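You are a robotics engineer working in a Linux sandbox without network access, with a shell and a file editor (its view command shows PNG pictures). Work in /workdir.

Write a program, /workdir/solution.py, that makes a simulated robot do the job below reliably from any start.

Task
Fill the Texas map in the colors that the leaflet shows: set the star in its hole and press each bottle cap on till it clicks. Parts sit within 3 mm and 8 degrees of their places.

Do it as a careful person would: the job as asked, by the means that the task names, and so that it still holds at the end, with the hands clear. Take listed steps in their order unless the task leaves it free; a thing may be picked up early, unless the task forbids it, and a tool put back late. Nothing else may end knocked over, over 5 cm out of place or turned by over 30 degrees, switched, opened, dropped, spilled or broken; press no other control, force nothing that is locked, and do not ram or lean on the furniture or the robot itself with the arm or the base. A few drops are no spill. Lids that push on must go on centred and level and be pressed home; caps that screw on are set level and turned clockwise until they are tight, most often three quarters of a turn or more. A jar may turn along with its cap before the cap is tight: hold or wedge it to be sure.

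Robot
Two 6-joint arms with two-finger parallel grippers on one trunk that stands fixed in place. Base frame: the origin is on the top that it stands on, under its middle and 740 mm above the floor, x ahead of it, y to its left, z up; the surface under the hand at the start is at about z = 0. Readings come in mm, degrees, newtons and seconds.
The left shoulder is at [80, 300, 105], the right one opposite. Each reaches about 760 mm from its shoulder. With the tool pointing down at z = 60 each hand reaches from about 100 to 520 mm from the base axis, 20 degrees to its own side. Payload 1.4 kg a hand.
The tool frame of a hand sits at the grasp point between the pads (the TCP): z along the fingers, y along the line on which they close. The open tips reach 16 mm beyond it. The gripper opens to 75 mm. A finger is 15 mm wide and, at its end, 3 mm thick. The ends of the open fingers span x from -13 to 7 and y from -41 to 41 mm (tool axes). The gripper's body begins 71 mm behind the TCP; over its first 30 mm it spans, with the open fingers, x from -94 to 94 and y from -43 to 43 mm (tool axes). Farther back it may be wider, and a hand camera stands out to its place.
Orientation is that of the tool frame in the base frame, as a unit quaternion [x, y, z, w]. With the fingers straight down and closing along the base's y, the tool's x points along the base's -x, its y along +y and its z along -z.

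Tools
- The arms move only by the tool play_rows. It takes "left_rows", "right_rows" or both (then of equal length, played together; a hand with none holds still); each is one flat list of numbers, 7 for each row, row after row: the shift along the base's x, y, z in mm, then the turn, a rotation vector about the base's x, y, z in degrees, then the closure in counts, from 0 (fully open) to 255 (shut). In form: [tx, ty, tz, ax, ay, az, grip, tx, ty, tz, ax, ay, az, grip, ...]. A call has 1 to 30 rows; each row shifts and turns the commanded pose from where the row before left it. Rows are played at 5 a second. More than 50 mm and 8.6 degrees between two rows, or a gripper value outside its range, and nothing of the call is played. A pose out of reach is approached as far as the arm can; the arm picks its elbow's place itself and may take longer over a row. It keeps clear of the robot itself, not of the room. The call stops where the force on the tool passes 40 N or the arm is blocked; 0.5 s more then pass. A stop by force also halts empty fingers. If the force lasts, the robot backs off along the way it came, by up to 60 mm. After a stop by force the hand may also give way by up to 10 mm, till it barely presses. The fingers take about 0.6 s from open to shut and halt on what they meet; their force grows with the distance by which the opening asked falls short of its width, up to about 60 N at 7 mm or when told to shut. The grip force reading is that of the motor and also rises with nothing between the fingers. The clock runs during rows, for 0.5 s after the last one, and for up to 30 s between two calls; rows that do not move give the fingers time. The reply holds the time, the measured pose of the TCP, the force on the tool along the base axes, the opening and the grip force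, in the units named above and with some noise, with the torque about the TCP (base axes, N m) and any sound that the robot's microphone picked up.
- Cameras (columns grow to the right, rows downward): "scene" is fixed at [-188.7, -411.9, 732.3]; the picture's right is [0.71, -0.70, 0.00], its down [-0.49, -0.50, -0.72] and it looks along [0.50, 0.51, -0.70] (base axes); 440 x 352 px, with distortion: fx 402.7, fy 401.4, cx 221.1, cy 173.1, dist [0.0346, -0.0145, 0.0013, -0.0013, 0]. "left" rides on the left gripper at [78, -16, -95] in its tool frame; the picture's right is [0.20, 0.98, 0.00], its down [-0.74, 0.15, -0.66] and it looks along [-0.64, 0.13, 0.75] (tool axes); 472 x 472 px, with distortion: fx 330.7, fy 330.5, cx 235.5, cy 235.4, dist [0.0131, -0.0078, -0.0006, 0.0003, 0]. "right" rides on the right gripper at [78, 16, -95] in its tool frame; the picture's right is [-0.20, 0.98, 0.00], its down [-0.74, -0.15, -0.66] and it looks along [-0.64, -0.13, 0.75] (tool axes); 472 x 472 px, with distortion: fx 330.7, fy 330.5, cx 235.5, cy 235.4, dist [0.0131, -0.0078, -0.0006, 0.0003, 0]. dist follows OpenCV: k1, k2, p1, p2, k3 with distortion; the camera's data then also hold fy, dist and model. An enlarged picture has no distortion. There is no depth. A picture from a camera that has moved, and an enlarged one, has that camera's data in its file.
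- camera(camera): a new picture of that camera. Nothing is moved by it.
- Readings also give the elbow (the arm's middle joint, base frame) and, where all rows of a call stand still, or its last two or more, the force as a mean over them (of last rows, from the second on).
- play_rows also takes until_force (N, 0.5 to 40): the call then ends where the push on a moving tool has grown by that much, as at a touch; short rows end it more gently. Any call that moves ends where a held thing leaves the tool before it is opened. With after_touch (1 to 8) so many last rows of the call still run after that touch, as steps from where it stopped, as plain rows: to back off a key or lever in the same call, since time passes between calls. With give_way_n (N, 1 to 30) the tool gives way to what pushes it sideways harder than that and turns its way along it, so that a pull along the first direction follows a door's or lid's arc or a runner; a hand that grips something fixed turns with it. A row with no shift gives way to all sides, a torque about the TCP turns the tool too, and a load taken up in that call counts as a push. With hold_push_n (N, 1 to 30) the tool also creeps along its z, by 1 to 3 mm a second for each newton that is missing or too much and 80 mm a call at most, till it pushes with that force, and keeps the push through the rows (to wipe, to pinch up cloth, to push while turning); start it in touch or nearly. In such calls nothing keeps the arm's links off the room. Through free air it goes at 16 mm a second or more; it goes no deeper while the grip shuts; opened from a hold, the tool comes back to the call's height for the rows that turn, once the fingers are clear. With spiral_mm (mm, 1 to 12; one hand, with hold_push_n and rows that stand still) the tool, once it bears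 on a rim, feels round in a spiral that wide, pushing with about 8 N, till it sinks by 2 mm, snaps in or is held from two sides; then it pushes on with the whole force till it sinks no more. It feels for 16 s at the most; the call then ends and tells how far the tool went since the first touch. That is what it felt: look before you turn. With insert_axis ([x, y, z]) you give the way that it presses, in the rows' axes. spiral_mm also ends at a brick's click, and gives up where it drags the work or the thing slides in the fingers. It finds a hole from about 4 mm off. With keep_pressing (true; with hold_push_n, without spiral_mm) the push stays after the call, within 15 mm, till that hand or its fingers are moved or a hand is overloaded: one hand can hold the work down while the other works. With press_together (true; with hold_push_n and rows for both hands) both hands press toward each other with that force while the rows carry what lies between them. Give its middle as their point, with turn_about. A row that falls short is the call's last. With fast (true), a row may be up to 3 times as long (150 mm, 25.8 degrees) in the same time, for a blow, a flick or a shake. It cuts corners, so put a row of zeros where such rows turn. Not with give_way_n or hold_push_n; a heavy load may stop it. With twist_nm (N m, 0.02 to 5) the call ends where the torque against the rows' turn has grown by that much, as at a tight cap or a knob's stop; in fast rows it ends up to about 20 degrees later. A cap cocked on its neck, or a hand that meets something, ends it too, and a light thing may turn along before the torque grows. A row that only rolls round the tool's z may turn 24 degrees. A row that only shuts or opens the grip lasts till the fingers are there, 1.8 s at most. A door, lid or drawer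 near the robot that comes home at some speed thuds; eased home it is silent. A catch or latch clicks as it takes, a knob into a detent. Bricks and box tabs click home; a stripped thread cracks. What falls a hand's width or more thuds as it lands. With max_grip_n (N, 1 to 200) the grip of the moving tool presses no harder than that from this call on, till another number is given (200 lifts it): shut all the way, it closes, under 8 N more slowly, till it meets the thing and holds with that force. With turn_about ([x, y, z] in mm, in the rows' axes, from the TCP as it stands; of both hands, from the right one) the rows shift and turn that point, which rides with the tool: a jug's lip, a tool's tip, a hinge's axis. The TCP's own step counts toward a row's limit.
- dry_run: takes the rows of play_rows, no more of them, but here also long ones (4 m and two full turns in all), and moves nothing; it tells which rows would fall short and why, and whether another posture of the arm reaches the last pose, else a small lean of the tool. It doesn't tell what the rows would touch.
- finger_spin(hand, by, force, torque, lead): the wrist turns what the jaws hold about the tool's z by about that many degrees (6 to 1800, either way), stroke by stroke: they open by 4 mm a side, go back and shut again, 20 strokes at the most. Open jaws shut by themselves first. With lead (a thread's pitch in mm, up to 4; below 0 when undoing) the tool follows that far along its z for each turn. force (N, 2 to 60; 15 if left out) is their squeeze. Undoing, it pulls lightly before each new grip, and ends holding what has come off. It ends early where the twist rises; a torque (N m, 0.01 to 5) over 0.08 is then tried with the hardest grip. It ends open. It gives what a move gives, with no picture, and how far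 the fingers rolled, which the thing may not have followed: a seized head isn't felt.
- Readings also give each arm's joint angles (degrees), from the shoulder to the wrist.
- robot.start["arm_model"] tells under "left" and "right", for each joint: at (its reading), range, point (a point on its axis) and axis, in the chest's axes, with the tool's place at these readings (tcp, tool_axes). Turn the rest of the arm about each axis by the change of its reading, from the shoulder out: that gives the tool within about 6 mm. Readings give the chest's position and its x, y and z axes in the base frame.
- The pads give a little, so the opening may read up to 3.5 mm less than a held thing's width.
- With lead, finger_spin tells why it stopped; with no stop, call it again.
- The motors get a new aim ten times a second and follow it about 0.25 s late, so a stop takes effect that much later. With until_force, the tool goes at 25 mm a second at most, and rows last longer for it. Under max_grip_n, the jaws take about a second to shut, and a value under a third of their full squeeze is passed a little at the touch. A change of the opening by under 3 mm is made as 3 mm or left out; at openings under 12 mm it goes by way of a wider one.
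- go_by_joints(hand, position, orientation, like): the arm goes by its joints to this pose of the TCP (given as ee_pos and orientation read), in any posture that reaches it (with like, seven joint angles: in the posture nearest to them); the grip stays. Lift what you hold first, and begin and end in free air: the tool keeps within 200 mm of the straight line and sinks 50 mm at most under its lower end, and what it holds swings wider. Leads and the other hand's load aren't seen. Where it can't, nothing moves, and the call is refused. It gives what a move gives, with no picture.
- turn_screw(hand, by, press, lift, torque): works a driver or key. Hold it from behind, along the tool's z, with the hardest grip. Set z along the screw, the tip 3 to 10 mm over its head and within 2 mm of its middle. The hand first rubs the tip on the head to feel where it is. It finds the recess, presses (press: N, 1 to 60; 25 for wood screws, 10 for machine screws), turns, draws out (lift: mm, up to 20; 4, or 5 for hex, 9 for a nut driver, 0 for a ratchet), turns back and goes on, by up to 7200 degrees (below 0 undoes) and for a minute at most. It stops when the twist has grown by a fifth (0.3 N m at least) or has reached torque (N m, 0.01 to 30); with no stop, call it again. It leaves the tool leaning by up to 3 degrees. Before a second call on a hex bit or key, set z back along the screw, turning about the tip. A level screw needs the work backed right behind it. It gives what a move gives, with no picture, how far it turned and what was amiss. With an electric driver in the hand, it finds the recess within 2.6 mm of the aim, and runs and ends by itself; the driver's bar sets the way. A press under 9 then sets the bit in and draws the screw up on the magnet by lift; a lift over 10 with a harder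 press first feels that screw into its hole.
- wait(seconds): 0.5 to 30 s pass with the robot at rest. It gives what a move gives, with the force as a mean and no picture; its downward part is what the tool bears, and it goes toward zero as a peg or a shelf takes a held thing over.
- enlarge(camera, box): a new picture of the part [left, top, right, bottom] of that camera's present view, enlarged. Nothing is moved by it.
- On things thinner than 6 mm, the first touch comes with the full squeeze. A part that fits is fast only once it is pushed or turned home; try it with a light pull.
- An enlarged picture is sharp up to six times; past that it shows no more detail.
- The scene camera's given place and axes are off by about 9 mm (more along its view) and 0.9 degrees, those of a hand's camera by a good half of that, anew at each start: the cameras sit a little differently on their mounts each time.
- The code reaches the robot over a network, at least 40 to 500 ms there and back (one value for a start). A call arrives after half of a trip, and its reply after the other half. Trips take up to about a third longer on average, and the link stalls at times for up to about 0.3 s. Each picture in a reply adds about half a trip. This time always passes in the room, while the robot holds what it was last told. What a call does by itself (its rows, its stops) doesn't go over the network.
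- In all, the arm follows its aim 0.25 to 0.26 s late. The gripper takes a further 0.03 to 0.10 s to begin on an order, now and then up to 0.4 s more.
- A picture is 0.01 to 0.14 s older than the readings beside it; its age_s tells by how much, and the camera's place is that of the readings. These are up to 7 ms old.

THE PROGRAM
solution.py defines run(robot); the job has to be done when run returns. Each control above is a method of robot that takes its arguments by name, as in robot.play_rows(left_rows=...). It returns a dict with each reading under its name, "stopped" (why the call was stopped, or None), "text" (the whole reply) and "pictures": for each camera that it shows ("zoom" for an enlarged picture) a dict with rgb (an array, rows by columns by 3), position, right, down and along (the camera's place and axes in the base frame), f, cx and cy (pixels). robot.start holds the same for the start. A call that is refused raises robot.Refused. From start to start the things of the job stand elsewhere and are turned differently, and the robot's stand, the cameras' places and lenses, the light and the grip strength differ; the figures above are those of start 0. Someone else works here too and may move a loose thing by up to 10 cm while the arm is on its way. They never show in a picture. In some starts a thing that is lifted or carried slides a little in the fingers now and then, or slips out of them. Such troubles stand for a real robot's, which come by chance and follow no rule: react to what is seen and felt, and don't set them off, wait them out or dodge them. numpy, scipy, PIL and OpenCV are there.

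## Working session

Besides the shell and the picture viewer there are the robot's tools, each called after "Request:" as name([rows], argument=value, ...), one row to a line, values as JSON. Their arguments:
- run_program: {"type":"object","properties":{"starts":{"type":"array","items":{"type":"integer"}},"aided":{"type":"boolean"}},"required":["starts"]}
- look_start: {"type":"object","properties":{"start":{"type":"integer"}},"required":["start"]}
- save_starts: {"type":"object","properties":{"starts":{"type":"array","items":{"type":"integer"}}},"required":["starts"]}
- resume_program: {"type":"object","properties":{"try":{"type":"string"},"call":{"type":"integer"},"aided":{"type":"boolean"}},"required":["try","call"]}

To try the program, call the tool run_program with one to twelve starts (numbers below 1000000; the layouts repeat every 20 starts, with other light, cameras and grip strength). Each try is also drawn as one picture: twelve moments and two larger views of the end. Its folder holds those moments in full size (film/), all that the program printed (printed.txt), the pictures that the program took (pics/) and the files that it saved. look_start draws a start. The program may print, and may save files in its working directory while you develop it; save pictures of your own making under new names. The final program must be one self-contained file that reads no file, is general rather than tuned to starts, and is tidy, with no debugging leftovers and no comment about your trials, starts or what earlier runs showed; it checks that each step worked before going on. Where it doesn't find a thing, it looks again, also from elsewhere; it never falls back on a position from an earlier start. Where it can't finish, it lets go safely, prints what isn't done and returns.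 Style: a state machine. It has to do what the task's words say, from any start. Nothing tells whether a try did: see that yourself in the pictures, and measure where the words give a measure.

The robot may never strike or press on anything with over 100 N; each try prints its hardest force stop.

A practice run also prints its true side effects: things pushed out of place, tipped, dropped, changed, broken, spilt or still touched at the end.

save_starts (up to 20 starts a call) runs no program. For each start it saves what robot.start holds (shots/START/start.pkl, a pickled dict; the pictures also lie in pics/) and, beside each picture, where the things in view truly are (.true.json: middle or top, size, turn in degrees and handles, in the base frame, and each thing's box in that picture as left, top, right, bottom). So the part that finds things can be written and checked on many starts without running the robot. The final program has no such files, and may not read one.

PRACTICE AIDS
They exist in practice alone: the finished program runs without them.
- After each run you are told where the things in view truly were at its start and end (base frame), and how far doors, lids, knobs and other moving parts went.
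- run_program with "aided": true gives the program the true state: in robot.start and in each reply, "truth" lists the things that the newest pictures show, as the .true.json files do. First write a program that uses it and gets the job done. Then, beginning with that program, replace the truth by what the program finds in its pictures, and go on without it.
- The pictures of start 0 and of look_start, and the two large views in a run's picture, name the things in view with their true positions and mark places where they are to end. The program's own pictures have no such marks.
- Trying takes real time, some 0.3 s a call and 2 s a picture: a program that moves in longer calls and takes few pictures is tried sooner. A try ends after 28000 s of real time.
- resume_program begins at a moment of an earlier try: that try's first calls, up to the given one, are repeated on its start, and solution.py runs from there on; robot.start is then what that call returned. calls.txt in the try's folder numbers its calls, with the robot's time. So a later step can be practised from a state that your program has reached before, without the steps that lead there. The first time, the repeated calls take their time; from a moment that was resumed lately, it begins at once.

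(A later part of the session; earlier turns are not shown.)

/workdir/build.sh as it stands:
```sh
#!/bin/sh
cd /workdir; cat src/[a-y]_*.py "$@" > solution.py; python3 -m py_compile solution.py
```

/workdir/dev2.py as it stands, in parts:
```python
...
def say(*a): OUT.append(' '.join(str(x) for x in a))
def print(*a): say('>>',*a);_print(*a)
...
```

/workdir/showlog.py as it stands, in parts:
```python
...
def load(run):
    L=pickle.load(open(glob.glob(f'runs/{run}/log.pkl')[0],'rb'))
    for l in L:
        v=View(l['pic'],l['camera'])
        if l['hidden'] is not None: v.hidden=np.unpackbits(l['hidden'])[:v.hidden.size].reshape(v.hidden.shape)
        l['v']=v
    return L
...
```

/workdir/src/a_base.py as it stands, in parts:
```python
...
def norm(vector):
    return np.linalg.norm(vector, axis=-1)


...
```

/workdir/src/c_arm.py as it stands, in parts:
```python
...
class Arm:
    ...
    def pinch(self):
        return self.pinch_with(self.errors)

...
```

```bash
cd /workdir; cat src/d_job.py
```

```text
# ---------------------------------------------------------------- grips
# A grip is the pinch's pose in the frame of the part that it takes.

REACH = 560.0                               # farthest seat that an arm serves
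OPENING = {"star": 56.0, "cap": 46.0}
WIDTHS = {"star": (30.0, 43.0), "cap": (26.5, 32.5)}
SQUEEZE = 35.0
PUSH = 20.0
TRIES = 6                                   # setbacks allowed for each seat


def shape_of(kind):
    return "star" if kind == "star" else "cap"


def grips_for(kind):
    """A cap is taken by its skirt, the star between a point and the notch opposite."""
    for lean in (5, 0, 10, 15, 20, -6, 25, 30):
        turn = rot([0, -lean, 0]) @ DOWN
        if kind == "star":
            yield pose([0, 3.4, 13], turn)
            yield pose([0, 3.4, 13], rot([0, 0, 180]) @ turn)
        else:
            yield pose([0, 0, 0.3], turn) @ pose([-lean / 10, 0, 0])


def ways_to_hold(arm, part, grip):
    """The pinch's poses for a grip under the part's symmetry, the handiest first."""
    turns = range(0, 360, 72 if part.kind == "star" else 12)
    pinches = [part.pose @ pose(turn=[0, 0, turn]) @ grip for turn in turns]
    return sorted((pinch for pinch in pinches if abs(arm.roll(pinch)) < 100
                   and abs(pinch[2, 1]) < 0.35 and -pinch[2, 2] > 0.8),
                  key=lambda pinch: abs(arm.roll(pinch)))


def cruise_with(grip):
    return CRUISE + 0.7 * max(grip[2, 3], 0)


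def plan_grip(arm, part, seated):
    """A grip with which the arm can take the part, and if possible seat it; else None."""
    best, most = None, (-1, 0)
    for grip in grips_for(part.kind):
        pinch, room = arm.roomiest(ways_to_hold(arm, part, grip), cruise_with(grip))
        if room > 0.5:
            there = arm.roomiest(ways_to_hold(arm, seated, grip), cruise_with(grip))[1]
            rooms = np.clip(min(room, there), 0, AMPLE), min(room, AMPLE)
            if rooms > most:
                best, most = inv(part.pose) @ pinch, rooms
            if rooms[0] == AMPLE:
                break
    return best


# ---------------------------------------------------------------- the job

class Job:
    """The state machine. Each state is a method that returns the next one."""

    def __init__(self, robot):
        self.robot = robot
        self.arms = [Arm(robot, side) for side in ("left", "right")]
        self.survey = Survey(self.arms)
        self.arm = self.arms[0]     # the arm at work; the other one is parked
        self.far_edge = np.inf      # the leaflet stands behind this x
        self.loose = []             # the parts seen lying about
        self.boards = []            # the places where caps were seen on their boards
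        self.places = []            # the places still to look at
        self.filled = set()
        self.setbacks = Counter()
        self.seat = self.part = self.grip = None
        self.holding = False

    def run(self):
        state = self.find_map
        while state:
            try:
                state = state()
            except (Setback, self.robot.Refused) as setback:
                print("setback in", state.__name__ + ":", setback)
                self.setbacks[self.seat] += 1
                state = self.recover if self.setbacks[self.seat] < TRIES + 3 else self.finish

    # ---- what the states share

    def use(self, arm):
        for other in self.arms:
            if other is not arm:
                other.park()
        self.arm = arm

    def nearer_arm(self, place):
        return min(self.arms, key=lambda arm: arm.reach(place) - 60 * (arm is self.arm))

    def open_seats(self):
        return [seat for seat in SEATS if seat not in self.filled and self.setbacks[seat] < TRIES]

    def seated(self, seat, frame=None):
        """The part as it would sit in its seat."""
        return Part(seat.kind, (self.survey.map if frame is None else frame) @ pose(seat.place))

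    def in_hand(self):
        return Part(self.part.kind, self.arm.pinch @ inv(self.grip))

    def scene(self):
        """The fixed camera's view, and the map's pose in it or None."""
        view = View(self.robot.camera(camera="scene")["pictures"]["scene"])
        guesses = Plan(view, PEG_RIM, (320, 0), 330).find_map(self.filled, range(0, 360, 3))
        fits = [fit_map(view, self.filled, guess, [10, 10, 8, 1, 1, 4], (5, 3, 2, 1))
                for guess in guesses]
        return view, max(fits, key=lambda fit: fit.count).pose if fits else None

    def sight_map(self):
        """The map's pose as the hand's camera sees it now, or None."""
        view = self.arm.look()
        if self.holding:
            view.hide(hull_of(self.part.kind), self.in_hand().pose, 2.0)
        fit = find_map(view, self.filled, self.survey.map)
        if fit is None:
            return None
        from_hand = inv(self.arm.pinch) @ fit.pose
        if fit.count > 100:
            self.survey.learn(self.arm, fit.pose)
        return self.arm.pinch @ from_hand

    def need_map(self):
        frame = self.sight_map()
        if frame is None:
            raise Setback("the map is not where it was")
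        return frame

    def seek_map(self):
        """Looks for the map from high up: where it was, where the scene shows it, and about."""
        def places():
            yield self.survey.map[:2, 3]
            seen = self.scene()[1]
            if seen is not None:
                yield seen[:2, 3]
            yield from middle + 90 * ring(6)[:, :2]

        middle = self.survey.map[:2, 3]
        for x, y in places():
            if self.arm.face([min(x, self.far_edge - 60), y, MAP_TOP], 225):
                if self.sight_map() is not None:
                    return
        raise Setback("the map is not in sight")

    def sight_part(self, part, shift, turn, sunk=0.0):
        """A close look at a part whose pose is about known: the part as seen, or None."""
        middle = middle_of(part)
        view = self.arm.look(middle, 38 if part.kind == "star" else 26)
        fit = best_fit(view, part.kind, [part.pose], shift, turn, sunk)
        if not fit or fit.share < (0.75 if part.kind == "star" else 0.93):
            other = best_fit(view, part.kind, [part.pose] + lies(part.kind, middle), 6, 10, sunk)
            if other and (not fit or other.share > fit.share + 0.05):
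                fit = other
        return fit and Part(part.kind, fit.pose)

    def sight_loose(self):
        """A close look at the part that is to be taken, which must still lie where it did."""
        part = self.sight_part(self.part, 5, 3)
        if not part or any(norm((middle_of(part) - middle_of(self.seated(seat)))[:2]) < 12
                           for seat in self.filled):
            self.places = [self.part.pose[:2, 3]]
            raise Setback("the %s is not where it was" % shape_of(self.part.kind))
        if part.kind == "star":
            return part
        axis = part.pose[:3, 2]
        turn = np.cross([0, 0, np.sign(axis[2])], axis) if abs(axis[2]) < 0.994 else np.zeros(3)
        flip = np.eye(3) if axis[2] > 0 else DOWN
        return Part(part.kind, pose(part.pose[:3, 3], rot(np.degrees(turn)) @ flip))

    def grips_part(self):
        low, high = WIDTHS[shape_of(self.part.kind)]
        return low < self.arm.width < high

    def sight_grip(self):
        """Measures how the part lies in the fingers."""
        seen = self.grips_part() and self.sight_part(self.in_hand(), 2, 4)
        if not seen:
            raise Setback("no %s is seen in the fingers" % shape_of(self.part.kind))
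        self.grip = inv(seen.pose) @ self.arm.pinch

    def look_for_parts(self, place):
        """Looks at a place and brings the list of loose parts up to date."""
        place = np.r_[min(place[0], self.far_edge), place[1], 20.0]
        self.use(self.nearer_arm(place))
        self.arm.open_to(75)
        if not self.arm.face(place, 195):
            return
        view = self.arm.look()
        for seat in self.filled:
            view.hide(hull_of(seat.kind), self.seated(seat).pose)
        seen = find_parts(view, place, 150)
        self.loose = seen + [
            part for part in self.loose if norm((middle_of(part) - place)[:2]) > 25
            and all(norm(middle_of(part) - middle_of(other)) > 25 for other in seen)]
        self.boards += [part.pose[:2, 3] for part in seen if abs(part.pose[2, 3] - CAP_STORED) < 7]
        self.places = [other for other in self.places if norm(other - place[:2]) > 35]

    def places_to_search(self):
        """Where the fixed camera shows something like a part, then all over the table."""
        for arm in self.arms:
            arm.park()
        view, seen = self.scene()
        offset = gap(self.survey.map, seen)[:2] if seen is not None else np.zeros(2)
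        plan = Plan(view, 20.0, (280, 0), 520)
        kinds = {seat.kind for seat in self.open_seats()}
        hints = [spot + offset * (norm(offset) < 45) for kind in kinds for spot in plan.spots(kind)]
        hints = [spot for spot in hints if 100 < spot[0] < self.far_edge + 30 and abs(spot[1]) < 520
                 and all(norm(spot - self.seated(seat).pose[:2, 3]) > 20 for seat in self.filled)]
        grid = itertools.product(np.arange(self.far_edge - 20, 120, -85), range(-490, 491, 140))
        return sorted(hints, key=lambda spot: spot[1]) + sorted(map(np.array, grid),
                                                                 key=lambda spot: spot[1])

    def free_spot(self):
        """A bare place on the table that both arms reach."""
        def clearance(spot):
            on_map = apply(inv(self.survey.map), np.r_[spot, 0])[:2]
            return min(-cv2.pointPolygonTest(OUTLINE.astype(np.float32), tuple(on_map), True) - 45,
                       *(norm(spot - board) - 115 for board in self.boards),
                       *(norm(spot - part.pose[:2, 3]) - 55 for part in self.loose),
                       *(450 - arm.reach(spot) for arm in self.arms), norm(spot) - 135)

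        spots = itertools.product(range(110, int(self.far_edge) - 30, 10), range(-200, 201, 10))
        return max(map(np.array, spots), key=clearance)

    def press(self):
        """Pushes straight down till a cap snaps or the push is firm, and eases off again."""
        depth = 0.0
        while not self.arm.snapped and self.arm.load < PUSH and depth < 26:
            step = 5.0 if self.arm.load < 5 else 2.5
            depth += step
            if self.arm.sink(step):
                return
        self.arm.sink(-depth)

    def let_go(self):
        self.part = self.in_hand()
        self.arm.open_to(self.arm.width + 12)
        self.holding = False
        self.arm.rise()

    # ---- the states

    def find_map(self):
        seen = self.scene()[1]
        self.survey.put_map(pose([300, 0, 0]) if seen is None else seen)
        return self.calibrate

    def calibrate(self):
        """Learns where each hand's camera and fingers truly are, from two views of the map."""
        for arm in self.arms:
            self.use(arm)
            if not arm.find_fingers(self.robot.start["pictures"][arm.side]):
                arm.park()
                if not arm.find_fingers(self.robot.camera(camera=arm.side)["pictures"][arm.side]):
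                    raise Setback("the fingers are not in sight")
            self.seek_map()
            middle = self.survey.map[:3, 3]
            inward = unit(np.r_[arm.base - middle[:2], 0])
            arm.travel(arm.aim(middle + 70 * inward + [0, 0, 70], 0, 30 * arm.sign))
            if self.sight_map() is None:
                raise Setback("the map is not in sight")
        self.far_edge = apply(self.survey.map, at_height(OUTLINE, 0))[:, 0].max()
        self.places = self.places_to_search()
        return self.take_stock

    def take_stock(self):
        """Looks about till there is a part for each open seat."""
        searched = False
        while True:
            wanted = Counter(seat.kind for seat in self.open_seats())
            if not wanted - Counter(part.kind for part in self.loose):
                self.places = []
                return self.choose
            if not self.places:
                if searched:
                    break
                self.places, searched = self.places_to_search(), True
            place = self.places.pop(0)
            if all(norm(place - part.pose[:2, 3]) > 22 for part in self.loose):
                self.look_for_parts(place)
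        for kind, count in (wanted - Counter(part.kind for part in self.loose)).items():
            print("not found:", count, kind)
            for seat in [seat for seat in self.open_seats() if seat.kind == kind][-count:]:
                self.setbacks[seat] = TRIES
        return self.choose

    def choose(self):
        """Pairs the parts of the leaflet's present step with their seats, for the least reach."""
        def strain(pair):
            places = pair[0].pose[:3, 3], self.seated(pair[1]).pose[:3, 3]
            return min((max(map(arm.reach, places)), index) for index, arm in enumerate(self.arms))

        seats = self.open_seats()
        if not seats:
            return self.inspect
        seats = [seat for seat in seats if seat.kind == seats[0].kind]
        parts = [part for part in self.loose if part.kind == seats[0].kind]
        if len(parts) < len(seats):
            return self.take_stock
        pairs = min((list(zip(order, seats)) for order in itertools.permutations(parts, len(seats))),
                    key=lambda pairs: sum(strain(pair)[0] ** 8 for pair in pairs))
        self.part, self.seat = min(pairs, key=lambda pair: (
            self.arms[strain(pair)[1]] is not self.arm, -strain(pair)[0]))
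        reach, index = strain((self.part, self.seat))
        place = self.part.pose[:3, 3]
        self.use(self.arms[index] if reach < REACH else min(self.arms, key=lambda a: a.reach(place)))
        return self.approach

    def approach(self):
        """Finds a grip that suits both the part and its seat, and looks at the part from over it."""
        arm = self.arm
        self.loose = [part for part in self.loose if part is not self.part]
        arm.open_to(OPENING[shape_of(self.part.kind)])
        for _ in range(3):
            self.grip = plan_grip(arm, self.part, self.seated(self.seat))
            if self.grip is None:
                arm.face(middle_of(self.part), 175)
            else:
                arm.travel(self.part.pose @ self.grip, max(CRUISE, self.part.pose[2, 3] + 35))
            planned, self.part = self.part, self.sight_loose()
            change = gap(self.part.pose, planned.pose)
            if self.grip is not None and norm(change[:3]) < 15 and norm(change[3:]) < 8:
                return self.close_in
        self.loose.append(self.part)
        raise Setback("there is no grip for the %s" % shape_of(self.part.kind))

    def close_in(self):
        """Brings the open fingers round the part, guided by the camera."""
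        arm = self.arm

        def target():
            pinch = self.part.pose @ self.grip
            return raised(pinch, 1.0 + 2.5 * abs(pinch[2, 0]))

        arm.go(nudged(target(), [0, 0, 16]), nudged(target(), [0, 0, 2]), stride=10.0)
        for _ in range(4):
            self.part = self.sight_loose()
            miss = (inv(arm.pinch) @ target())[:3, 3]
            if (np.abs(miss) < [1.5, 1.5, 0.8]).all():
                break
            if norm(miss) > 9:
                self.loose.append(self.part)
                raise Setback("the %s has moved" % shape_of(self.part.kind))
            arm.settle(target())
        return self.grasp

    def grasp(self):
        arm = self.arm
        arm.shut(SQUEEZE)
        self.holding, self.grip = True, inv(self.part.pose) @ arm.pinch
        if not self.grips_part():
            raise Setback("the fingers missed the %s" % shape_of(self.part.kind))
        return self.carry

    def carry(self):
        arm = self.arm
        pinch, room = arm.roomiest(ways_to_hold(arm, self.seated(self.seat), self.grip),
                                   cruise_with(self.grip))
        if room < 0.5:
            return self.set_down
        arm.travel(pinch, cruise_with(self.grip))
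        return self.align

    def align(self):
        """Holds the part level and centred, just over its seat."""
        arm, seat = self.arm, self.seat
        within = 0.7 if seat.kind == "star" else 1.0
        for look in range(7):
            frame = self.need_map()
            self.sight_grip()
            held = self.in_hand().pose
            goal = nudged(self.seated(seat, frame).pose, [0, 0, seat.rim + 2.5 - seat.place[2]])
            step = np.r_[goal[:3, 3] - held[:3, 3], np.degrees(np.cross(held[:3, 2], goal[:3, 2]))]
            step[5] = wrap(yaw_of(goal) - yaw_of(held), 72) if seat.kind == "star" else 0.0
            if norm(step[:2]) > 25 or held[2, 2] < 0.7:
                raise Setback("the %s is not over its seat" % shape_of(seat.kind))
            if norm(step[:2]) < within + 0.1 * look and abs(step[2]) < 2 and norm(step[3:]) < 2:
                return self.set_star if seat.kind == "star" else self.press_cap
            pinch = nudged(held, step) @ self.grip
            if arm.room(pinch) < 0:
                return self.set_down
            arm.settle(pinch, 0.4)
        raise Setback("the %s does not come to rest over its seat" % shape_of(seat.kind))

    def depth_in_seat(self):
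        """How far the held part's foot is under the rim of its seat."""
        foot = apply(inv(self.need_map()), self.in_hand().pose[:3, 3])
        return self.seat.rim - foot[2] if norm(foot[:2] - self.seat.place[:2]) < 2.5 else 0.0

    def set_star(self):
        self.arm.play([np.zeros(6)] * 2, hold_push_n=6, spiral_mm=3, insert_axis=[0, 0, -1])
        if self.depth_in_seat() < 4:
            raise Setback("the star did not go in")
        self.let_go()
        return self.check

    def press_cap(self):
        arm = self.arm
        arm.snapped = False
        arm.sink(6.0)
        if not arm.snapped and self.depth_in_seat() < 0.8:
            arm.sink(-6.0)
            raise Setback("the cap did not go over its peg")
        self.press()
        self.let_go()
        return self.check

    def check(self):
        """Sees whether the part that was let go sits in its seat."""
        seat, frame = self.seat, self.sight_map()
        if frame is None:
            self.seek_map()
            self.arm.face(middle_of(self.seated(seat)), 175)
            frame = self.sight_map()
        seated = self.seated(seat, frame)
        part = self.sight_part(seated._replace(pose=pose(seated.pose[:3, 3], self.part.pose[:3, :3])),
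                               2, 4, MAP_TOP + 1.5 - HOLE_FLOOR)
        if not part or norm(middle_of(part) - middle_of(seated)) > 3 or tilt_of(part.pose) > 6:
            self.places = [seated.pose[:2, 3]]
            raise Setback("the %s does not sit in its seat" % shape_of(seat.kind))
        if seat.kind != "star" and not self.arm.snapped:
            self.part = part
            return self.push_home
        self.filled.add(seat)
        print("set:", seat.kind, "%d of %d" % (len(self.filled), len(SEATS)))
        return self.choose

    def push_home(self):
        """Presses a cap that lies loose on its peg with the ends of the shut fingers."""
        arm = self.arm
        arm.shut(SQUEEZE)
        top = apply(self.part.pose, [0, 0, CAP_HEIGHT + 4])
        pinch = pose(top, arm.pinch[:3, :3])
        arm.settle(pinch @ pose([np.clip(40 * pinch[2, 0], -4, 4), 0, 0]))
        self.press()
        arm.rise()
        arm.open_to(OPENING["cap"])
        if not arm.snapped:
            self.places = [top[:2]]
            raise Setback("the cap did not click")
        return self.check

    def set_down(self):
        """Puts the held part on the table, for another grip or the other arm."""
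        arm, spot = self.arm, self.free_spot()
        self.setbacks[self.seat] += 1
        lying = Part(self.part.kind, pose(np.r_[spot, 4.0]))
        pinch, room = arm.roomiest(ways_to_hold(arm, lying, self.grip), cruise_with(self.grip))
        if room < 0:
            pinch = arm.aim(np.r_[spot, 22.0], 5)
        arm.travel(pinch, cruise_with(self.grip))
        arm.settle(pinch, 1.0)
        arm.play([[0, 0, -1.0, 0, 0, 0]] * (5 if room >= 0 else 20), until_force=5)
        self.let_go()
        self.look_for_parts(spot)
        return self.choose

    def recover(self):
        """Gets the hand clear after a setback, and takes the job up from there."""
        arm = self.arm
        if self.holding and self.grips_part():
            arm.rise(cruise_with(self.grip))
            if self.setbacks[self.seat] > 2:
                return self.set_down
            self.seek_map()
            return self.carry
        if self.holding:
            self.places = [arm.pinch[:2, 3]]
            self.let_go()
        arm.rise()
        if self.far_edge == np.inf:
            return self.find_map if self.setbacks[None] < 3 else self.finish
        return self.take_stock

    def inspect(self):
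        return self.finish

    def finish(self):
        for arm in self.arms:
            try:
                arm.rise()
                arm.open_to(75)
                arm.park()
            except (Setback, self.robot.Refused) as setback:
                print("the", arm.side, "arm is not parked:", setback)
        left = Counter(seat.kind for seat in SEATS if seat not in self.filled)
        print("not done: %s" % dict(left) if left else "done: the star and all caps are set")


def run(robot):
    Job(robot).run()
```

```bash
cd /workdir; cat dev2.py; cat showlog.py; cat pl.py; cat mont.py; cat lib.py; nproc; free -g; ls runs
```

```text
# ======== development hooks
import pickle, time, traceback
np.set_printoptions(precision=1,suppress=True,linewidth=220)
T0=time.time();LOG=[];OUT=[];CALLS=[0];TRUTH={}
_print=print
def say(*a): OUT.append(' '.join(str(x) for x in a))
def print(*a): say('>>',*a);_print(*a)
def _wrap_robot(robot):
    for name in ('play_rows','camera','enlarge'):
        def mk(name,f):
            def g(**k):
                r=f(**k);CALLS[0]+=1
                if name=='play_rows':
                    CALLS[1:]=[r['clock']]
                    if r['clock']>LIMIT or time.time()-T0>2700: raise Abort()
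                    ex=[l for l in r['text'].split('\n') if not l.startswith(('left_','right_','chest','clock','stops so')) and 'joints allow' not in l]
                    if ex: say('     #%d'%CALLS[0],*ex)
                for t in r.get('truth',[]):
                    if 'truthlog' in globals(): truthlog(t)
                return r
            return g
        setattr(robot,name,mk(name,getattr(robot,name)))
_look=Arm.look
def look(self,around=None,radius=None):
    v=_look(self,around,radius);v.n=len(LOG)
    LOG.append(dict(tag='zoom' if around is not None else 'wide',side=self.side,view=v,pinch=self.pinch,width=self.width,call=CALLS[0],fits=[]));return v
Arm.look=look
_vi=View.__init__
def vi(self,picture,camera=None):
    _vi(self,picture,camera);self.pic=picture
View.__init__=vi
_bf=best_fit
def best_fit(view,kind,guesses,shift,turn,sunk=0.):
    f=_bf(view,kind,guesses,shift,turn,sunk);l=LOG[view.n]
    if f: l['fits'].append((kind,f.pose,sunk))
    H=f and inv(l['pinch'])@f.pose
    say('   [%d] %s %s'%(view.n,l['tag'],kind),len(guesses),*(('%.2f'%f.share,f.count,f.pose[:3,3],'tilt %.1f'%tilt_of(f.pose),'hand',H[:3,3],'%.1f'%np.degrees(np.arcsin(H[0,2])),'w',l['width']) if f else ('NONE',middle_of(Part(kind,guesses[0])))))
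    return f
_fm=find_map
def find_map(view,filled,guess):
    f=_fm(view,filled,guess);l=LOG[view.n];l['filled']=[SEATS.index(s) for s in filled];l['guess']=guess
    if f is None:
        g=fit_map(view,filled,guess,[2,2,2,.5,.5,.5],(4,3,2,1,.7));say('   [%d] map NONE %.2f'%(view.n,g.share),g.count);l['fits'].append(('map',g.pose,0));return f
    P=f.pose;l['fits'].append(('map',P,0));x=''
    if JOB.holding: x=apply(inv(P),JOB.in_hand().pose[:3,3])-np.r_[JOB.seat.place[:2],0]
    say('   [%d] map %.2f'%(view.n,f.share),f.count,gap(P,guess),'foot',x,'load',JOB.arm.load);return f
LIMIT=900
class Abort(Exception): pass
def _states():
    for name in 'find_map calibrate take_stock choose approach close_in grasp carry align set_star press_cap check push_home set_down recover inspect finish'.split():
        def mk(f):
            def g(self):
                a=self.arm;P=a.pinch
                say('%s #%d t=%.0f cpu=%.0f'%(f.__name__,CALLS[0],CALLS[-1],time.process_time()),a.side[0],self.seat and SEATS.index(self.seat),P[:3,3],'lean %.0f roll %.0f'%(np.degrees(np.arcsin(P[2,0]*-1)),a.roll(P)),'load',a.load,'w',a.width)
                open('trace.txt','w').write('\n'.join(OUT)+'\n')
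                return f(self)
            g.__name__=f.__name__;return g
        setattr(Job,name,mk(getattr(Job,name)))
_states()
def run(robot):
    global JOB
    _wrap_robot(robot);JOB=Job(robot)
    if 'prepare' in globals(): prepare(JOB)
    try: JOB.run()
    except Exception:
        say(traceback.format_exc());_print(traceback.format_exc()[-600:])
    finally:
        open('trace.txt','w').write('\n'.join(OUT)+'\n')
        for l in LOG:
            v=l.pop('view');l.update(pic=v.pic,camera=v.camera,hidden=np.packbits(v.hidden>0))
        pickle.dump(LOG,open('log.pkl','wb'))
from lib import *
import sys
def load(run):
    L=pickle.load(open(glob.glob(f'runs/{run}/log.pkl')[0],'rb'))
    for l in L:
        v=View(l['pic'],l['camera'])
        if l['hidden'] is not None: v.hidden=np.unpackbits(l['hidden'])[:v.hidden.size].reshape(v.hidden.shape)
        l['v']=v
    return L
def img(l,i,raw=False):
    im=np.ascontiguousarray(np.asarray(l['pic']['rgb']).astype('u1'))
    for kind,P,sunk in ([] if raw else l.get('fits',[])):
        o=(lambda e:map_outline(e,{SEATS[k] for k in l['filled']})) if kind=='map' else (lambda e:star_outline(e,sunk)) if kind=='star' else (lambda e:cap_outline(e,kind,count=42))
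        draw(l['v'],o,P,im=im)
    cv2.putText(im,f"{i} {l['tag']}",(4,16),0,.55,(255,255,0),1);return im
if __name__=='__main__':
    L=load(sys.argv[1]);idx=eval('np.r_['+sys.argv[2]+']')
    sheet([img(L[i],i) for i in idx if i<len(L)],cols=int(sys.argv[3]) if len(sys.argv)>3 else 4,size=int(sys.argv[4]) if len(sys.argv)>4 else 400)
import sys,glob,os
r=sys.argv[1];a,b=int(sys.argv[2]),int(sys.argv[3]);pat=sys.argv[4] if len(sys.argv)>4 else ''
fs=sorted(glob.glob(f'runs/{r}/pics/*{pat}.png'),key=lambda f:int(os.path.basename(f).split('_')[0]))
print(' '.join(f for f in fs if a<=int(os.path.basename(f).split('_')[0])<=b))
import sys
from PIL import Image, ImageDraw
def mont(files,out,cols=3,size=None,scale=1):
    ims=[Image.open(f).convert('RGB') for f in files]
    if size: ims=[i.resize((size,int(i.height*size/i.width)),Image.LANCZOS) for i in ims]
    w=max(i.width for i in ims);h=max(i.height for i in ims)
    rows=(len(ims)+cols-1)//cols
    W=Image.new('RGB',(w*cols,h*rows))
    for k,i in enumerate(ims):
        ImageDraw.Draw(i).text((3,3),files[k].split('/')[-1],fill=(255,255,0))
        W.paste(i,((k%cols)*w,(k//cols)*h))
    W.save(out)
if __name__=='__main__':
    mont(sys.argv[4:],sys.argv[1],int(sys.argv[2]),int(sys.argv[3]))
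import glob
for _f in sorted(glob.glob('/workdir/src/[a-y]_*.py')): exec(compile(open(_f).read(),_f,'exec'))
import pickle,json,time
np.set_printoptions(precision=2,suppress=True,linewidth=220)
def truth(s):
    th={}
    for c in ['scene','left','right']:
        for t in json.load(open(f'shots/{s}/pics/000_{c}.true.json'))['things']: th[(t['name'],tuple(t['centre']))]=t
    return list(th.values())
def draw(view,outline,P,col=(0,255,0),im=None,k=1):
    if im is None:
        im=np.clip((np.clip(view.image,0,255)/255)**.75*270,0,255).astype('u1'); im[view.hidden>0]=im[view.hidden>0]*.6+[0,0,60]
        if k!=1: im=cv2.resize(im,None,fx=k,fy=k,interpolation=cv2.INTER_CUBIC)
    t=outline(apply(inv(P),view.camera[:3,3]))
    for u in view.project(t[:,:3],P): cv2.circle(im,tuple(np.rint(((u+.5)*k-.5)*4).astype(int)),4,col,-1,cv2.LINE_AA,2)
    return im
def sheet(ims,out='v/a.png',cols=4,size=472):
    ims=[cv2.resize(i,(size,size*i.shape[0]//i.shape[1]),interpolation=cv2.INTER_AREA) for i in ims]
    h=max(i.shape[0] for i in ims);ims=[np.pad(i,((0,h-i.shape[0]),(0,0),(0,0))) for i in ims]
    ims+=[ims[0]*0]*(-len(ims)%cols)
    cv2.imwrite(out,np.vstack([np.hstack(ims[i:i+cols]) for i in range(0,len(ims),cols)])[...,::-1])
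2
               total        used        free      shared  buff/cache   available
Mem:               3           0           3           0           0           3
Swap:              0           0           0
002_start1
003_start10
004_start10
005_start10
006_start10
007_start2
007_start3
008_start3
009_start10
010_start3
011_start2
012_start2
013_start2
013_start3
014_start2
```

```bash
cd /workdir; python3 -c "
import json
d=json.load(open('shots/2/pics/000_scene.true.json'))
print(d.keys())
for t in d['things']: print(t)
" | cut -c1-330; ls runs/014_start2 | head; cat runs/014_start2/printed.txt | head -20
```

```text
dict_keys(['time_s', 'things'])
{'name': 'texas map board', 'centre': [362.0, 3.0, 17.0], 'size': [299.0, 283.0, 34.0], 'yaw': -92.0, 'tilt': 0, 'foot_top_z': [0.0, 35.0], 'box': [211, 97, 311, 209]}
{'name': 'lone star', 'centre': [376.0, -253.0, 22.0], 'size': [42.0, 40.0, 20.0], 'yaw': -90.0, 'tilt': 0, 'foot_top_z': [12.0, 32.0], 'box': [339, 177, 355, 194]}
{'name': 'red crown cap', 'centre': [270.0, 335.0, 20.0], 'size': [30.0, 30.0, 6.0], 'yaw': -90.0, 'tilt': 0, 'foot_top_z': [17.0, 23.0], 'box': [130, 126, 141, 137]}
{'name': 'blue crown cap', 'centre': [270.0, 283.0, 20.0], 'size': [30.0, 30.0, 6.0], 'yaw': -90.0, 'tilt': 0, 'foot_top_z': [17.0, 23.0], 'box': [146, 133, 157, 144]}
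{'name': 'white crown cap', 'centre': [270.0, 231.0, 20.0], 'size': [30.0, 30.0, 6.0], 'yaw': -90.0, 'tilt': 0, 'foot_top_z': [17.0, 23.0], 'box': [162, 141, 174, 152]}
{'name': 'blue crown cap', 'centre': [322.0, 335.0, 20.0], 'size': [30.0, 30.0, 6.0], 'yaw': -90.0, 'tilt': 0, 'foot_top_z': [17.0, 23.0], 'box': [139, 110, 149, 121]}
{'name': 'white crown cap', 'centre': [322.0, 283.0, 20.0], 'size': [30.0, 30.0, 6.0], 'yaw': -90.0, 'tilt': 0, 'foot_top_z': [17.0, 23.0], 'box': [155, 118, 166, 128]}
{'name': 'blue crown cap', 'centre': [322.0, 231.0, 20.0], 'size': [30.0, 30.0, 6.0], 'yaw': -90.0, 'tilt': 0, 'foot_top_z': [17.0, 23.0], 'box': [171, 125, 182, 136]}
{'name': 'red crown cap', 'centre': [374.0, 283.0, 20.0], 'size': [30.0, 30.0, 6.0], 'yaw': -90.0, 'tilt': 0, 'foot_top_z': [17.0, 23.0], 'box': [163, 102, 174, 113]}
{'name': 'white crown cap', 'centre': [270.0, -201.0, 20.0], 'size': [30.0, 30.0, 6.0], 'yaw': -90.0, 'tilt': 0, 'foot_top_z': [17.0, 23.0], 'box': [307, 206, 319, 218]}
{'name': 'blue crown cap', 'centre': [270.0, -253.0, 20.0], 'size': [30.0, 30.0, 6.0], 'yaw': -90.0, 'tilt': 0, 'foot_top_z': [17.0, 23.0], 'box': [325, 215, 337, 227]}
{'name': 'red crown cap', 'centre': [270.0, -305.0, 20.0], 'size': [30.0, 30.0, 6.0], 'yaw': -90.0, 'tilt': 0, 'foot_top_z': [17.0, 23.0], 'box': [344, 223, 356, 235]}
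{'name': 'blue crown cap', 'centre': [322.0, -253.0, 20.0], 'size': [30.0, 30.0, 6.0], 'yaw': -90.0, 'tilt': 0, 'foot_top_z': [17.0, 23.0], 'box': [332, 197, 344, 209]}
{'name': 'white crown cap', 'centre': [322.0, -305.0, 20.0], 'size': [30.0, 30.0, 6.0], 'yaw': -90.0, 'tilt': 0, 'foot_top_z': [17.0, 23.0], 'box': [351, 205, 363, 217]}
{'name': 'green crown cap', 'centre': [374.0, 335.0, 20.0], 'size': [30.0, 30.0, 6.0], 'yaw': -90.0, 'tilt': 0, 'foot_top_z': [17.0, 23.0], 'box': [147, 96, 158, 106]}
{'name': 'left peg board', 'centre': [322.0, 283.0, 10.0], 'size': [164.0, 164.0, 20.0], 'yaw': -90.0, 'tilt': 0, 'foot_top_z': [0.0, 21.0], 'box': [121, 91, 199, 161]}
pics
printed.txt
solution.py
set: star 1 of 13
set: blue 2 of 13
set: blue 3 of 13
setback in align: stopped in row 3 (left hand): the held thing left the tool; the commanded pose is now the measured one
setback in carry: stopped in row 5 (left hand): the held thing left the tool; the commanded pose is now the measured one
setback in align: stopped in row 8 (left hand): the held thing left the tool; the commanded pose is now the measured one
setback in approach: the cap is not where it was
setback in approach: the cap is not where it was
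setback in press_cap: the cap did not go over its peg
setback in grasp: no cap in the fingers
setback in grasp: no cap in the fingers
setback in grasp: no cap in the fingers
set: blue 4 of 13
```

```bash
cd /workdir; cat >> dev2.py <<'EOF'
_SEEN={}
def truthlog(t):
    n=t['name'];c=np.array(t['centre'],float)
    if 'cap' in n or 'star' in n:
        L=_SEEN.setdefault(n,[])
        held=JOB.holding and norm(c-JOB.arm.pinch[:3,3])<30
        if not held and all(norm(c-o)>2.5 for o in L):
            L.append(c)
            if CALLS[0]>12: say('       truth',n,c,'tilt',t.get('tilt'))
    else:
        o=_SEEN.get(n);v=np.r_[c,t['yaw']]
        if o is None or np.abs(o-v).max()>1.1:
            _SEEN[n]=v
            if o is not None: say('       TRUTH MOVED',n,o,v)
EOF
sed -i 's/time.time()-T0>2700/time.time()-T0>4500/' dev2.py; ./build.sh dev2.py
```

```text
(no output)
```

Request:
run_program(starts=[2,3,6,13], aided=true)

```text
start 2: the program ran to its end; ended at 680 s after 470 calls; force stops 0; side effects: none; picture: runs/015_start2/film.png
truly, at the start (base frame, mm): texas map board middle [362.0, 3.0, 17.0], turned -92.0 degrees; lone star middle [376.0, -253.0, 22.0], turned -90.0 degrees; red crown cap middle [270.0, 335.0, 20.0], turned -90.0 degrees; blue crown cap middle [270.0, 283.0, 20.0], turned -90.0 degrees; white crown cap middle [270.0, 231.0, 20.0], turned -90.0 degrees; blue crown cap middle [322.0, 335.0, 20.0], turned -90.0 degrees; white crown cap middle [322.0, 283.0, 20.0], turned -90.0 degrees; blue crown cap middle [322.0, 231.0, 20.0], turned -90.0 degrees; red crown cap middle [374.0, 283.0, 20.0], turned -90.0 degrees; white crown cap middle [270.0, -201.0, 20.0], turned -90.0 degrees; blue crown cap middle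 [270.0, -253.0, 20.0], turned -90.0 degrees; red crown cap middle [270.0, -305.0, 20.0], turned -90.0 degrees; blue crown cap middle [322.0, -253.0, 20.0], turned -90.0 degrees; white crown cap middle [322.0, -305.0, 20.0], turned -90.0 degrees; green crown cap middle [374.0, 335.0, 20.0], turned -90.0 degrees; left peg board middle [322.0, 283.0, 10.0], turned -90.0 degrees
truly, at the end (base frame, mm): texas map board middle [362.0, 3.0, 17.0], turned -92.0 degrees; lone star middle [354.0, -19.0, 29.0], turned -20.0 degrees; red crown cap middle [291.0, -29.0, 34.0], turned -157.0 degrees; blue crown cap middle [479.0, 34.0, 34.0], turned -134.0 degrees; white crown cap middle [415.0, -14.0, 34.0], turned -110.0 degrees; blue crown cap middle [359.0, 101.0, 34.0], turned -135.0 degrees; white crown cap middle [408.0, -61.0, 34.0], turned -135.0 degrees; blue crown cap middle [431.0, 36.0, 34.0], turned -111.0 degrees; red crown cap middle [244.0, -40.0, 34.0], turned -159.0 degrees; white crown cap middle [406.0, -109.0, 34.0], turned -89.0 degrees; blue crown cap middle [385.0, 41.0, 34.0], turned -3.0 degrees; red crown cap middle [323.0, -75.0, 34.0], turned -51.0 degrees; blue crown cap middle [342.0, 54.0, 34.0], turned -51.0 degrees; white crown cap middle [357.0, -118.0, 34.0], turned -62.0 degrees; green crown cap middle [374.0, 335.0, 20.0], turned -90.0 degrees; left peg board middle [322.0, 283.0, 10.0], turned -90.0 degrees
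setback in set_star: the star did not go in
setback in set_star: the star did not go in
set: star 1 of 13
set: blue 2 of 13
set: blue 3 of 13
setback in align: the map is not where it was
set: blue 4 of 13
set: blue 5 of 13
set: blue 6 of 13
set: white 7 of 13
setback in align: the map is not where it was
set: white 8 of 13
set: white 9 of 13
set: white 10 of 13
set: red 11 of 13
set: red 12 of 13
set: red 13 of 13
done: the star and all caps are set

start 3: the program ran to its end; ended at 419 s after 406 calls; force stops 0; side effects: none; picture: runs/015_start3/film.png
truly, at the start (base frame, mm): texas map board middle [250.0, -20.0, 17.0], turned -90.0 degrees; lone star middle [313.0, -234.0, 18.0], turned 21.0 degrees; red crown cap middle [170.0, 285.0, 20.0], turned -90.0 degrees; blue crown cap middle [170.0, 233.0, 20.0], turned -90.0 degrees; white crown cap middle [170.0, 181.0, 20.0], turned -90.0 degrees; blue crown cap middle [222.0, 285.0, 20.0], turned -90.0 degrees; white crown cap middle [222.0, 233.0, 20.0], turned -90.0 degrees; blue crown cap middle [222.0, 181.0, 20.0], turned -90.0 degrees; red crown cap middle [274.0, 233.0, 20.0], turned -90.0 degrees; white crown cap middle [170.0, -251.0, 20.0], turned -90.0 degrees; blue crown cap middle [170.0, -303.0, 20.0], turned -90.0 degrees; red crown cap middle [170.0, -355.0, 20.0], turned -90.0 degrees; blue crown cap middle [222.0, -303.0, 20.0], turned -90.0 degrees; white crown cap middle [222.0, -355.0, 20.0], turned -90.0 degrees; green crown cap middle [274.0, 285.0, 20.0], turned -90.0 degrees; green crown cap middle [222.0, -251.0, 20.0], turned -90.0 degrees
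truly, at the end (base frame, mm): texas map board middle [250.0, -20.0, 17.0], turned -90.0 degrees; lone star middle [239.0, -42.0, 29.0], turned 53.0 degrees; red crown cap middle [180.0, -55.0, 34.0], turned 166.0 degrees; blue crown cap middle [272.0, 19.0, 34.0], turned -145.0 degrees; white crown cap middle [303.0, -35.0, 34.0], turned -120.0 degrees; blue crown cap middle [243.0, 78.0, 34.0], turned -156.0 degrees; white crown cap middle [298.0, -82.0, 34.0], turned -134.0 degrees; blue crown cap middle [228.0, 30.0, 34.0], turned -111.0 degrees; red crown cap middle [134.0, -67.0, 34.0], turned -144.0 degrees; white crown cap middle [170.0, -251.0, 20.0], turned -90.0 degrees; blue crown cap middle [366.0, 15.0, 34.0], turned 55.0 degrees; red crown cap middle [214.0, -99.0, 34.0], turned 22.0 degrees; blue crown cap middle [318.0, 15.0, 34.0], turned -14.0 degrees; white crown cap middle [298.0, -130.0, 34.0], turned -30.0 degrees; right peg board middle [222.0, -303.0, 10.0], turned -90.0 degrees; green crown cap middle [274.0, 285.0, 20.0], turned -90.0 degrees
set: star 1 of 13
set: blue 2 of 13
set: blue 3 of 13
setback in align: the map is not where it was
set: blue 4 of 13
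set: blue 5 of 13
set: blue 6 of 13
set: white 7 of 13
set: white 8 of 13
setback in approach: there is no grip for the cap
setback in align: the cap is not over its seat
set: white 9 of 13
setback in approach: there is no grip for the cap
setback in approach: there is no grip for the cap
setback in approach: there is no grip for the cap
setback in approach: there is no grip for the cap
setback in approach: there is no grip for the cap
setback in approach: there is no grip for the cap
set: red 10 of 13
setback in align: the cap is not over its seat
set: red 11 of 13
set: red 12 of 13
not done: {'white': 1}

start 6: the program ran to its end; ended at 460 s after 414 calls; force stops 0; side effects: none; picture: runs/015_start6/film.png
truly, at the start (base frame, mm): texas map board middle [305.0, -13.0, 17.0], turned 91.0 degrees; lone star middle [340.0, -354.0, 22.0], turned -138.0 degrees; red crown cap middle [220.0, 285.0, 20.0], turned -90.0 degrees; blue crown cap middle [220.0, 233.0, 20.0], turned -90.0 degrees; white crown cap middle [220.0, 181.0, 20.0], turned -90.0 degrees; blue crown cap middle [272.0, 285.0, 20.0], turned -90.0 degrees; white crown cap middle [272.0, 233.0, 20.0], turned -90.0 degrees; blue crown cap middle [272.0, 181.0, 20.0], turned -90.0 degrees; red crown cap middle [324.0, 233.0, 20.0], turned -90.0 degrees; white crown cap middle [220.0, -251.0, 20.0], turned -90.0 degrees; blue crown cap middle [220.0, -303.0, 20.0], turned -90.0 degrees; red crown cap middle [220.0, -355.0, 20.0], turned -90.0 degrees; blue crown cap middle [272.0, -303.0, 20.0], turned -90.0 degrees; white crown cap middle [272.0, -355.0, 20.0], turned -90.0 degrees; green crown cap middle [324.0, 285.0, 20.0], turned -90.0 degrees; green crown cap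 middle [272.0, -251.0, 20.0], turned -90.0 degrees
truly, at the end (base frame, mm): texas map board middle [305.0, -13.0, 17.0], turned 91.0 degrees; lone star middle [314.0, 10.0, 29.0], turned -125.0 degrees; red crown cap middle [339.0, 66.0, 34.0], turned -144.0 degrees; blue crown cap middle [190.0, -50.0, 34.0], turned -144.0 degrees; white crown cap middle [254.0, 96.0, 34.0], turned -97.0 degrees; blue crown cap middle [284.0, -52.0, 34.0], turned -143.0 degrees; white crown cap middle [303.0, 108.0, 34.0], turned -119.0 degrees; blue crown cap middle [237.0, -49.0, 34.0], turned -131.0 degrees; red crown cap middle [420.0, 37.0, 34.0], turned -121.0 degrees; white crown cap middle [251.0, 0.0, 34.0], turned -35.0 degrees; blue crown cap middle [328.0, -63.0, 34.0], turned -21.0 degrees; red crown cap middle [374.0, 23.0, 34.0], turned -13.0 degrees; blue crown cap middle [313.0, -111.0, 34.0], turned -47.0 degrees; white crown cap middle [255.0, 48.0, 34.0], turned -24.0 degrees; right peg board middle [272.0, -303.0, 10.0], turned -90.0 degrees; green crown cap middle [324.0, 285.0, 20.0], turned -90.0 degrees
set: star 1 of 13
set: blue 2 of 13
set: blue 3 of 13
set: blue 4 of 13
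set: blue 5 of 13
set: blue 6 of 13
set: white 7 of 13
set: white 8 of 13
set: white 9 of 13
setback in press_cap: the cap did not go over its peg
set: white 10 of 13
set: red 11 of 13
set: red 12 of 13
set: red 13 of 13
done: the star and all caps are set

start 13: the program ran to its end; ended at 482 s after 430 calls; force stops 0; side effects: none; picture: runs/015_start13/film.png
truly, at the start (base frame, mm): texas map board middle [287.0, 17.0, 17.0], turned -169.0 degrees; lone star middle [417.0, -299.0, 17.0], turned -26.0 degrees; red crown cap middle [270.0, 335.0, 20.0], turned -90.0 degrees; blue crown cap middle [270.0, 283.0, 20.0], turned -90.0 degrees; white crown cap middle [270.0, 231.0, 20.0], turned -90.0 degrees; blue crown cap middle [322.0, 335.0, 20.0], turned -90.0 degrees; white crown cap middle [322.0, 283.0, 20.0], turned -90.0 degrees; blue crown cap middle [322.0, 231.0, 20.0], turned -90.0 degrees; red crown cap middle [374.0, 283.0, 20.0], turned -90.0 degrees; white crown cap middle [270.0, -201.0, 20.0], turned -90.0 degrees; blue crown cap middle [270.0, -253.0, 20.0], turned -90.0 degrees; red crown cap middle [270.0, -305.0, 20.0], turned -90.0 degrees; blue crown cap middle [322.0, -253.0, 20.0], turned -90.0 degrees; white crown cap middle [322.0, -305.0, 20.0], turned -90.0 degrees; green crown cap middle [374.0, 335.0, 20.0], turned -90.0 degrees; left peg board middle [322.0, 283.0, 10.0], turned -90.0 degrees
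truly, at the end (base frame, mm): texas map board middle [287.0, 17.0, 17.0], turned -169.0 degrees; lone star middle [261.0, 23.0, 29.0], turned 47.0 degrees; red crown cap middle [219.0, 122.0, 34.0], turned -151.0 degrees; blue crown cap middle [332.0, 48.0, 34.0], turned -127.0 degrees; white crown cap middle [168.0, -6.0, 34.0], turned -139.0 degrees; blue crown cap middle [330.0, 3.0, 34.0], turned -150.0 degrees; white crown cap middle [188.0, -51.0, 34.0], turned -163.0 degrees; blue crown cap middle [382.0, 42.0, 34.0], turned -115.0 degrees; red crown cap middle [240.0, 79.0, 34.0], turned -138.0 degrees; white crown cap middle [283.0, -38.0, 34.0], turned -67.0 degrees; blue crown cap middle [344.0, -90.0, 34.0], turned -65.0 degrees; red crown cap middle [203.0, 38.0, 34.0], turned -19.0 degrees; blue crown cap middle [335.0, -43.0, 34.0], turned -53.0 degrees; white crown cap middle [322.0, -305.0, 20.0], turned -90.0 degrees; green crown cap middle [374.0, 335.0, 20.0], turned -90.0 degrees; left peg board middle [322.0, 283.0, 10.0], turned -90.0 degrees
set: star 1 of 13
set: blue 2 of 13
set: blue 3 of 13
set: blue 4 of 13
set: blue 5 of 13
set: blue 6 of 13
set: white 7 of 13
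set: white 8 of 13
set: white 9 of 13
setback in approach: there is no grip for the cap
setback in approach: there is no grip for the cap
setback in approach: there is no grip for the cap
setback in approach: there is no grip for the cap
setback in approach: there is no grip for the cap
setback in approach: there is no grip for the cap
set: red 10 of 13
set: red 11 of 13
set: red 12 of 13
not done: {'white': 1}
```

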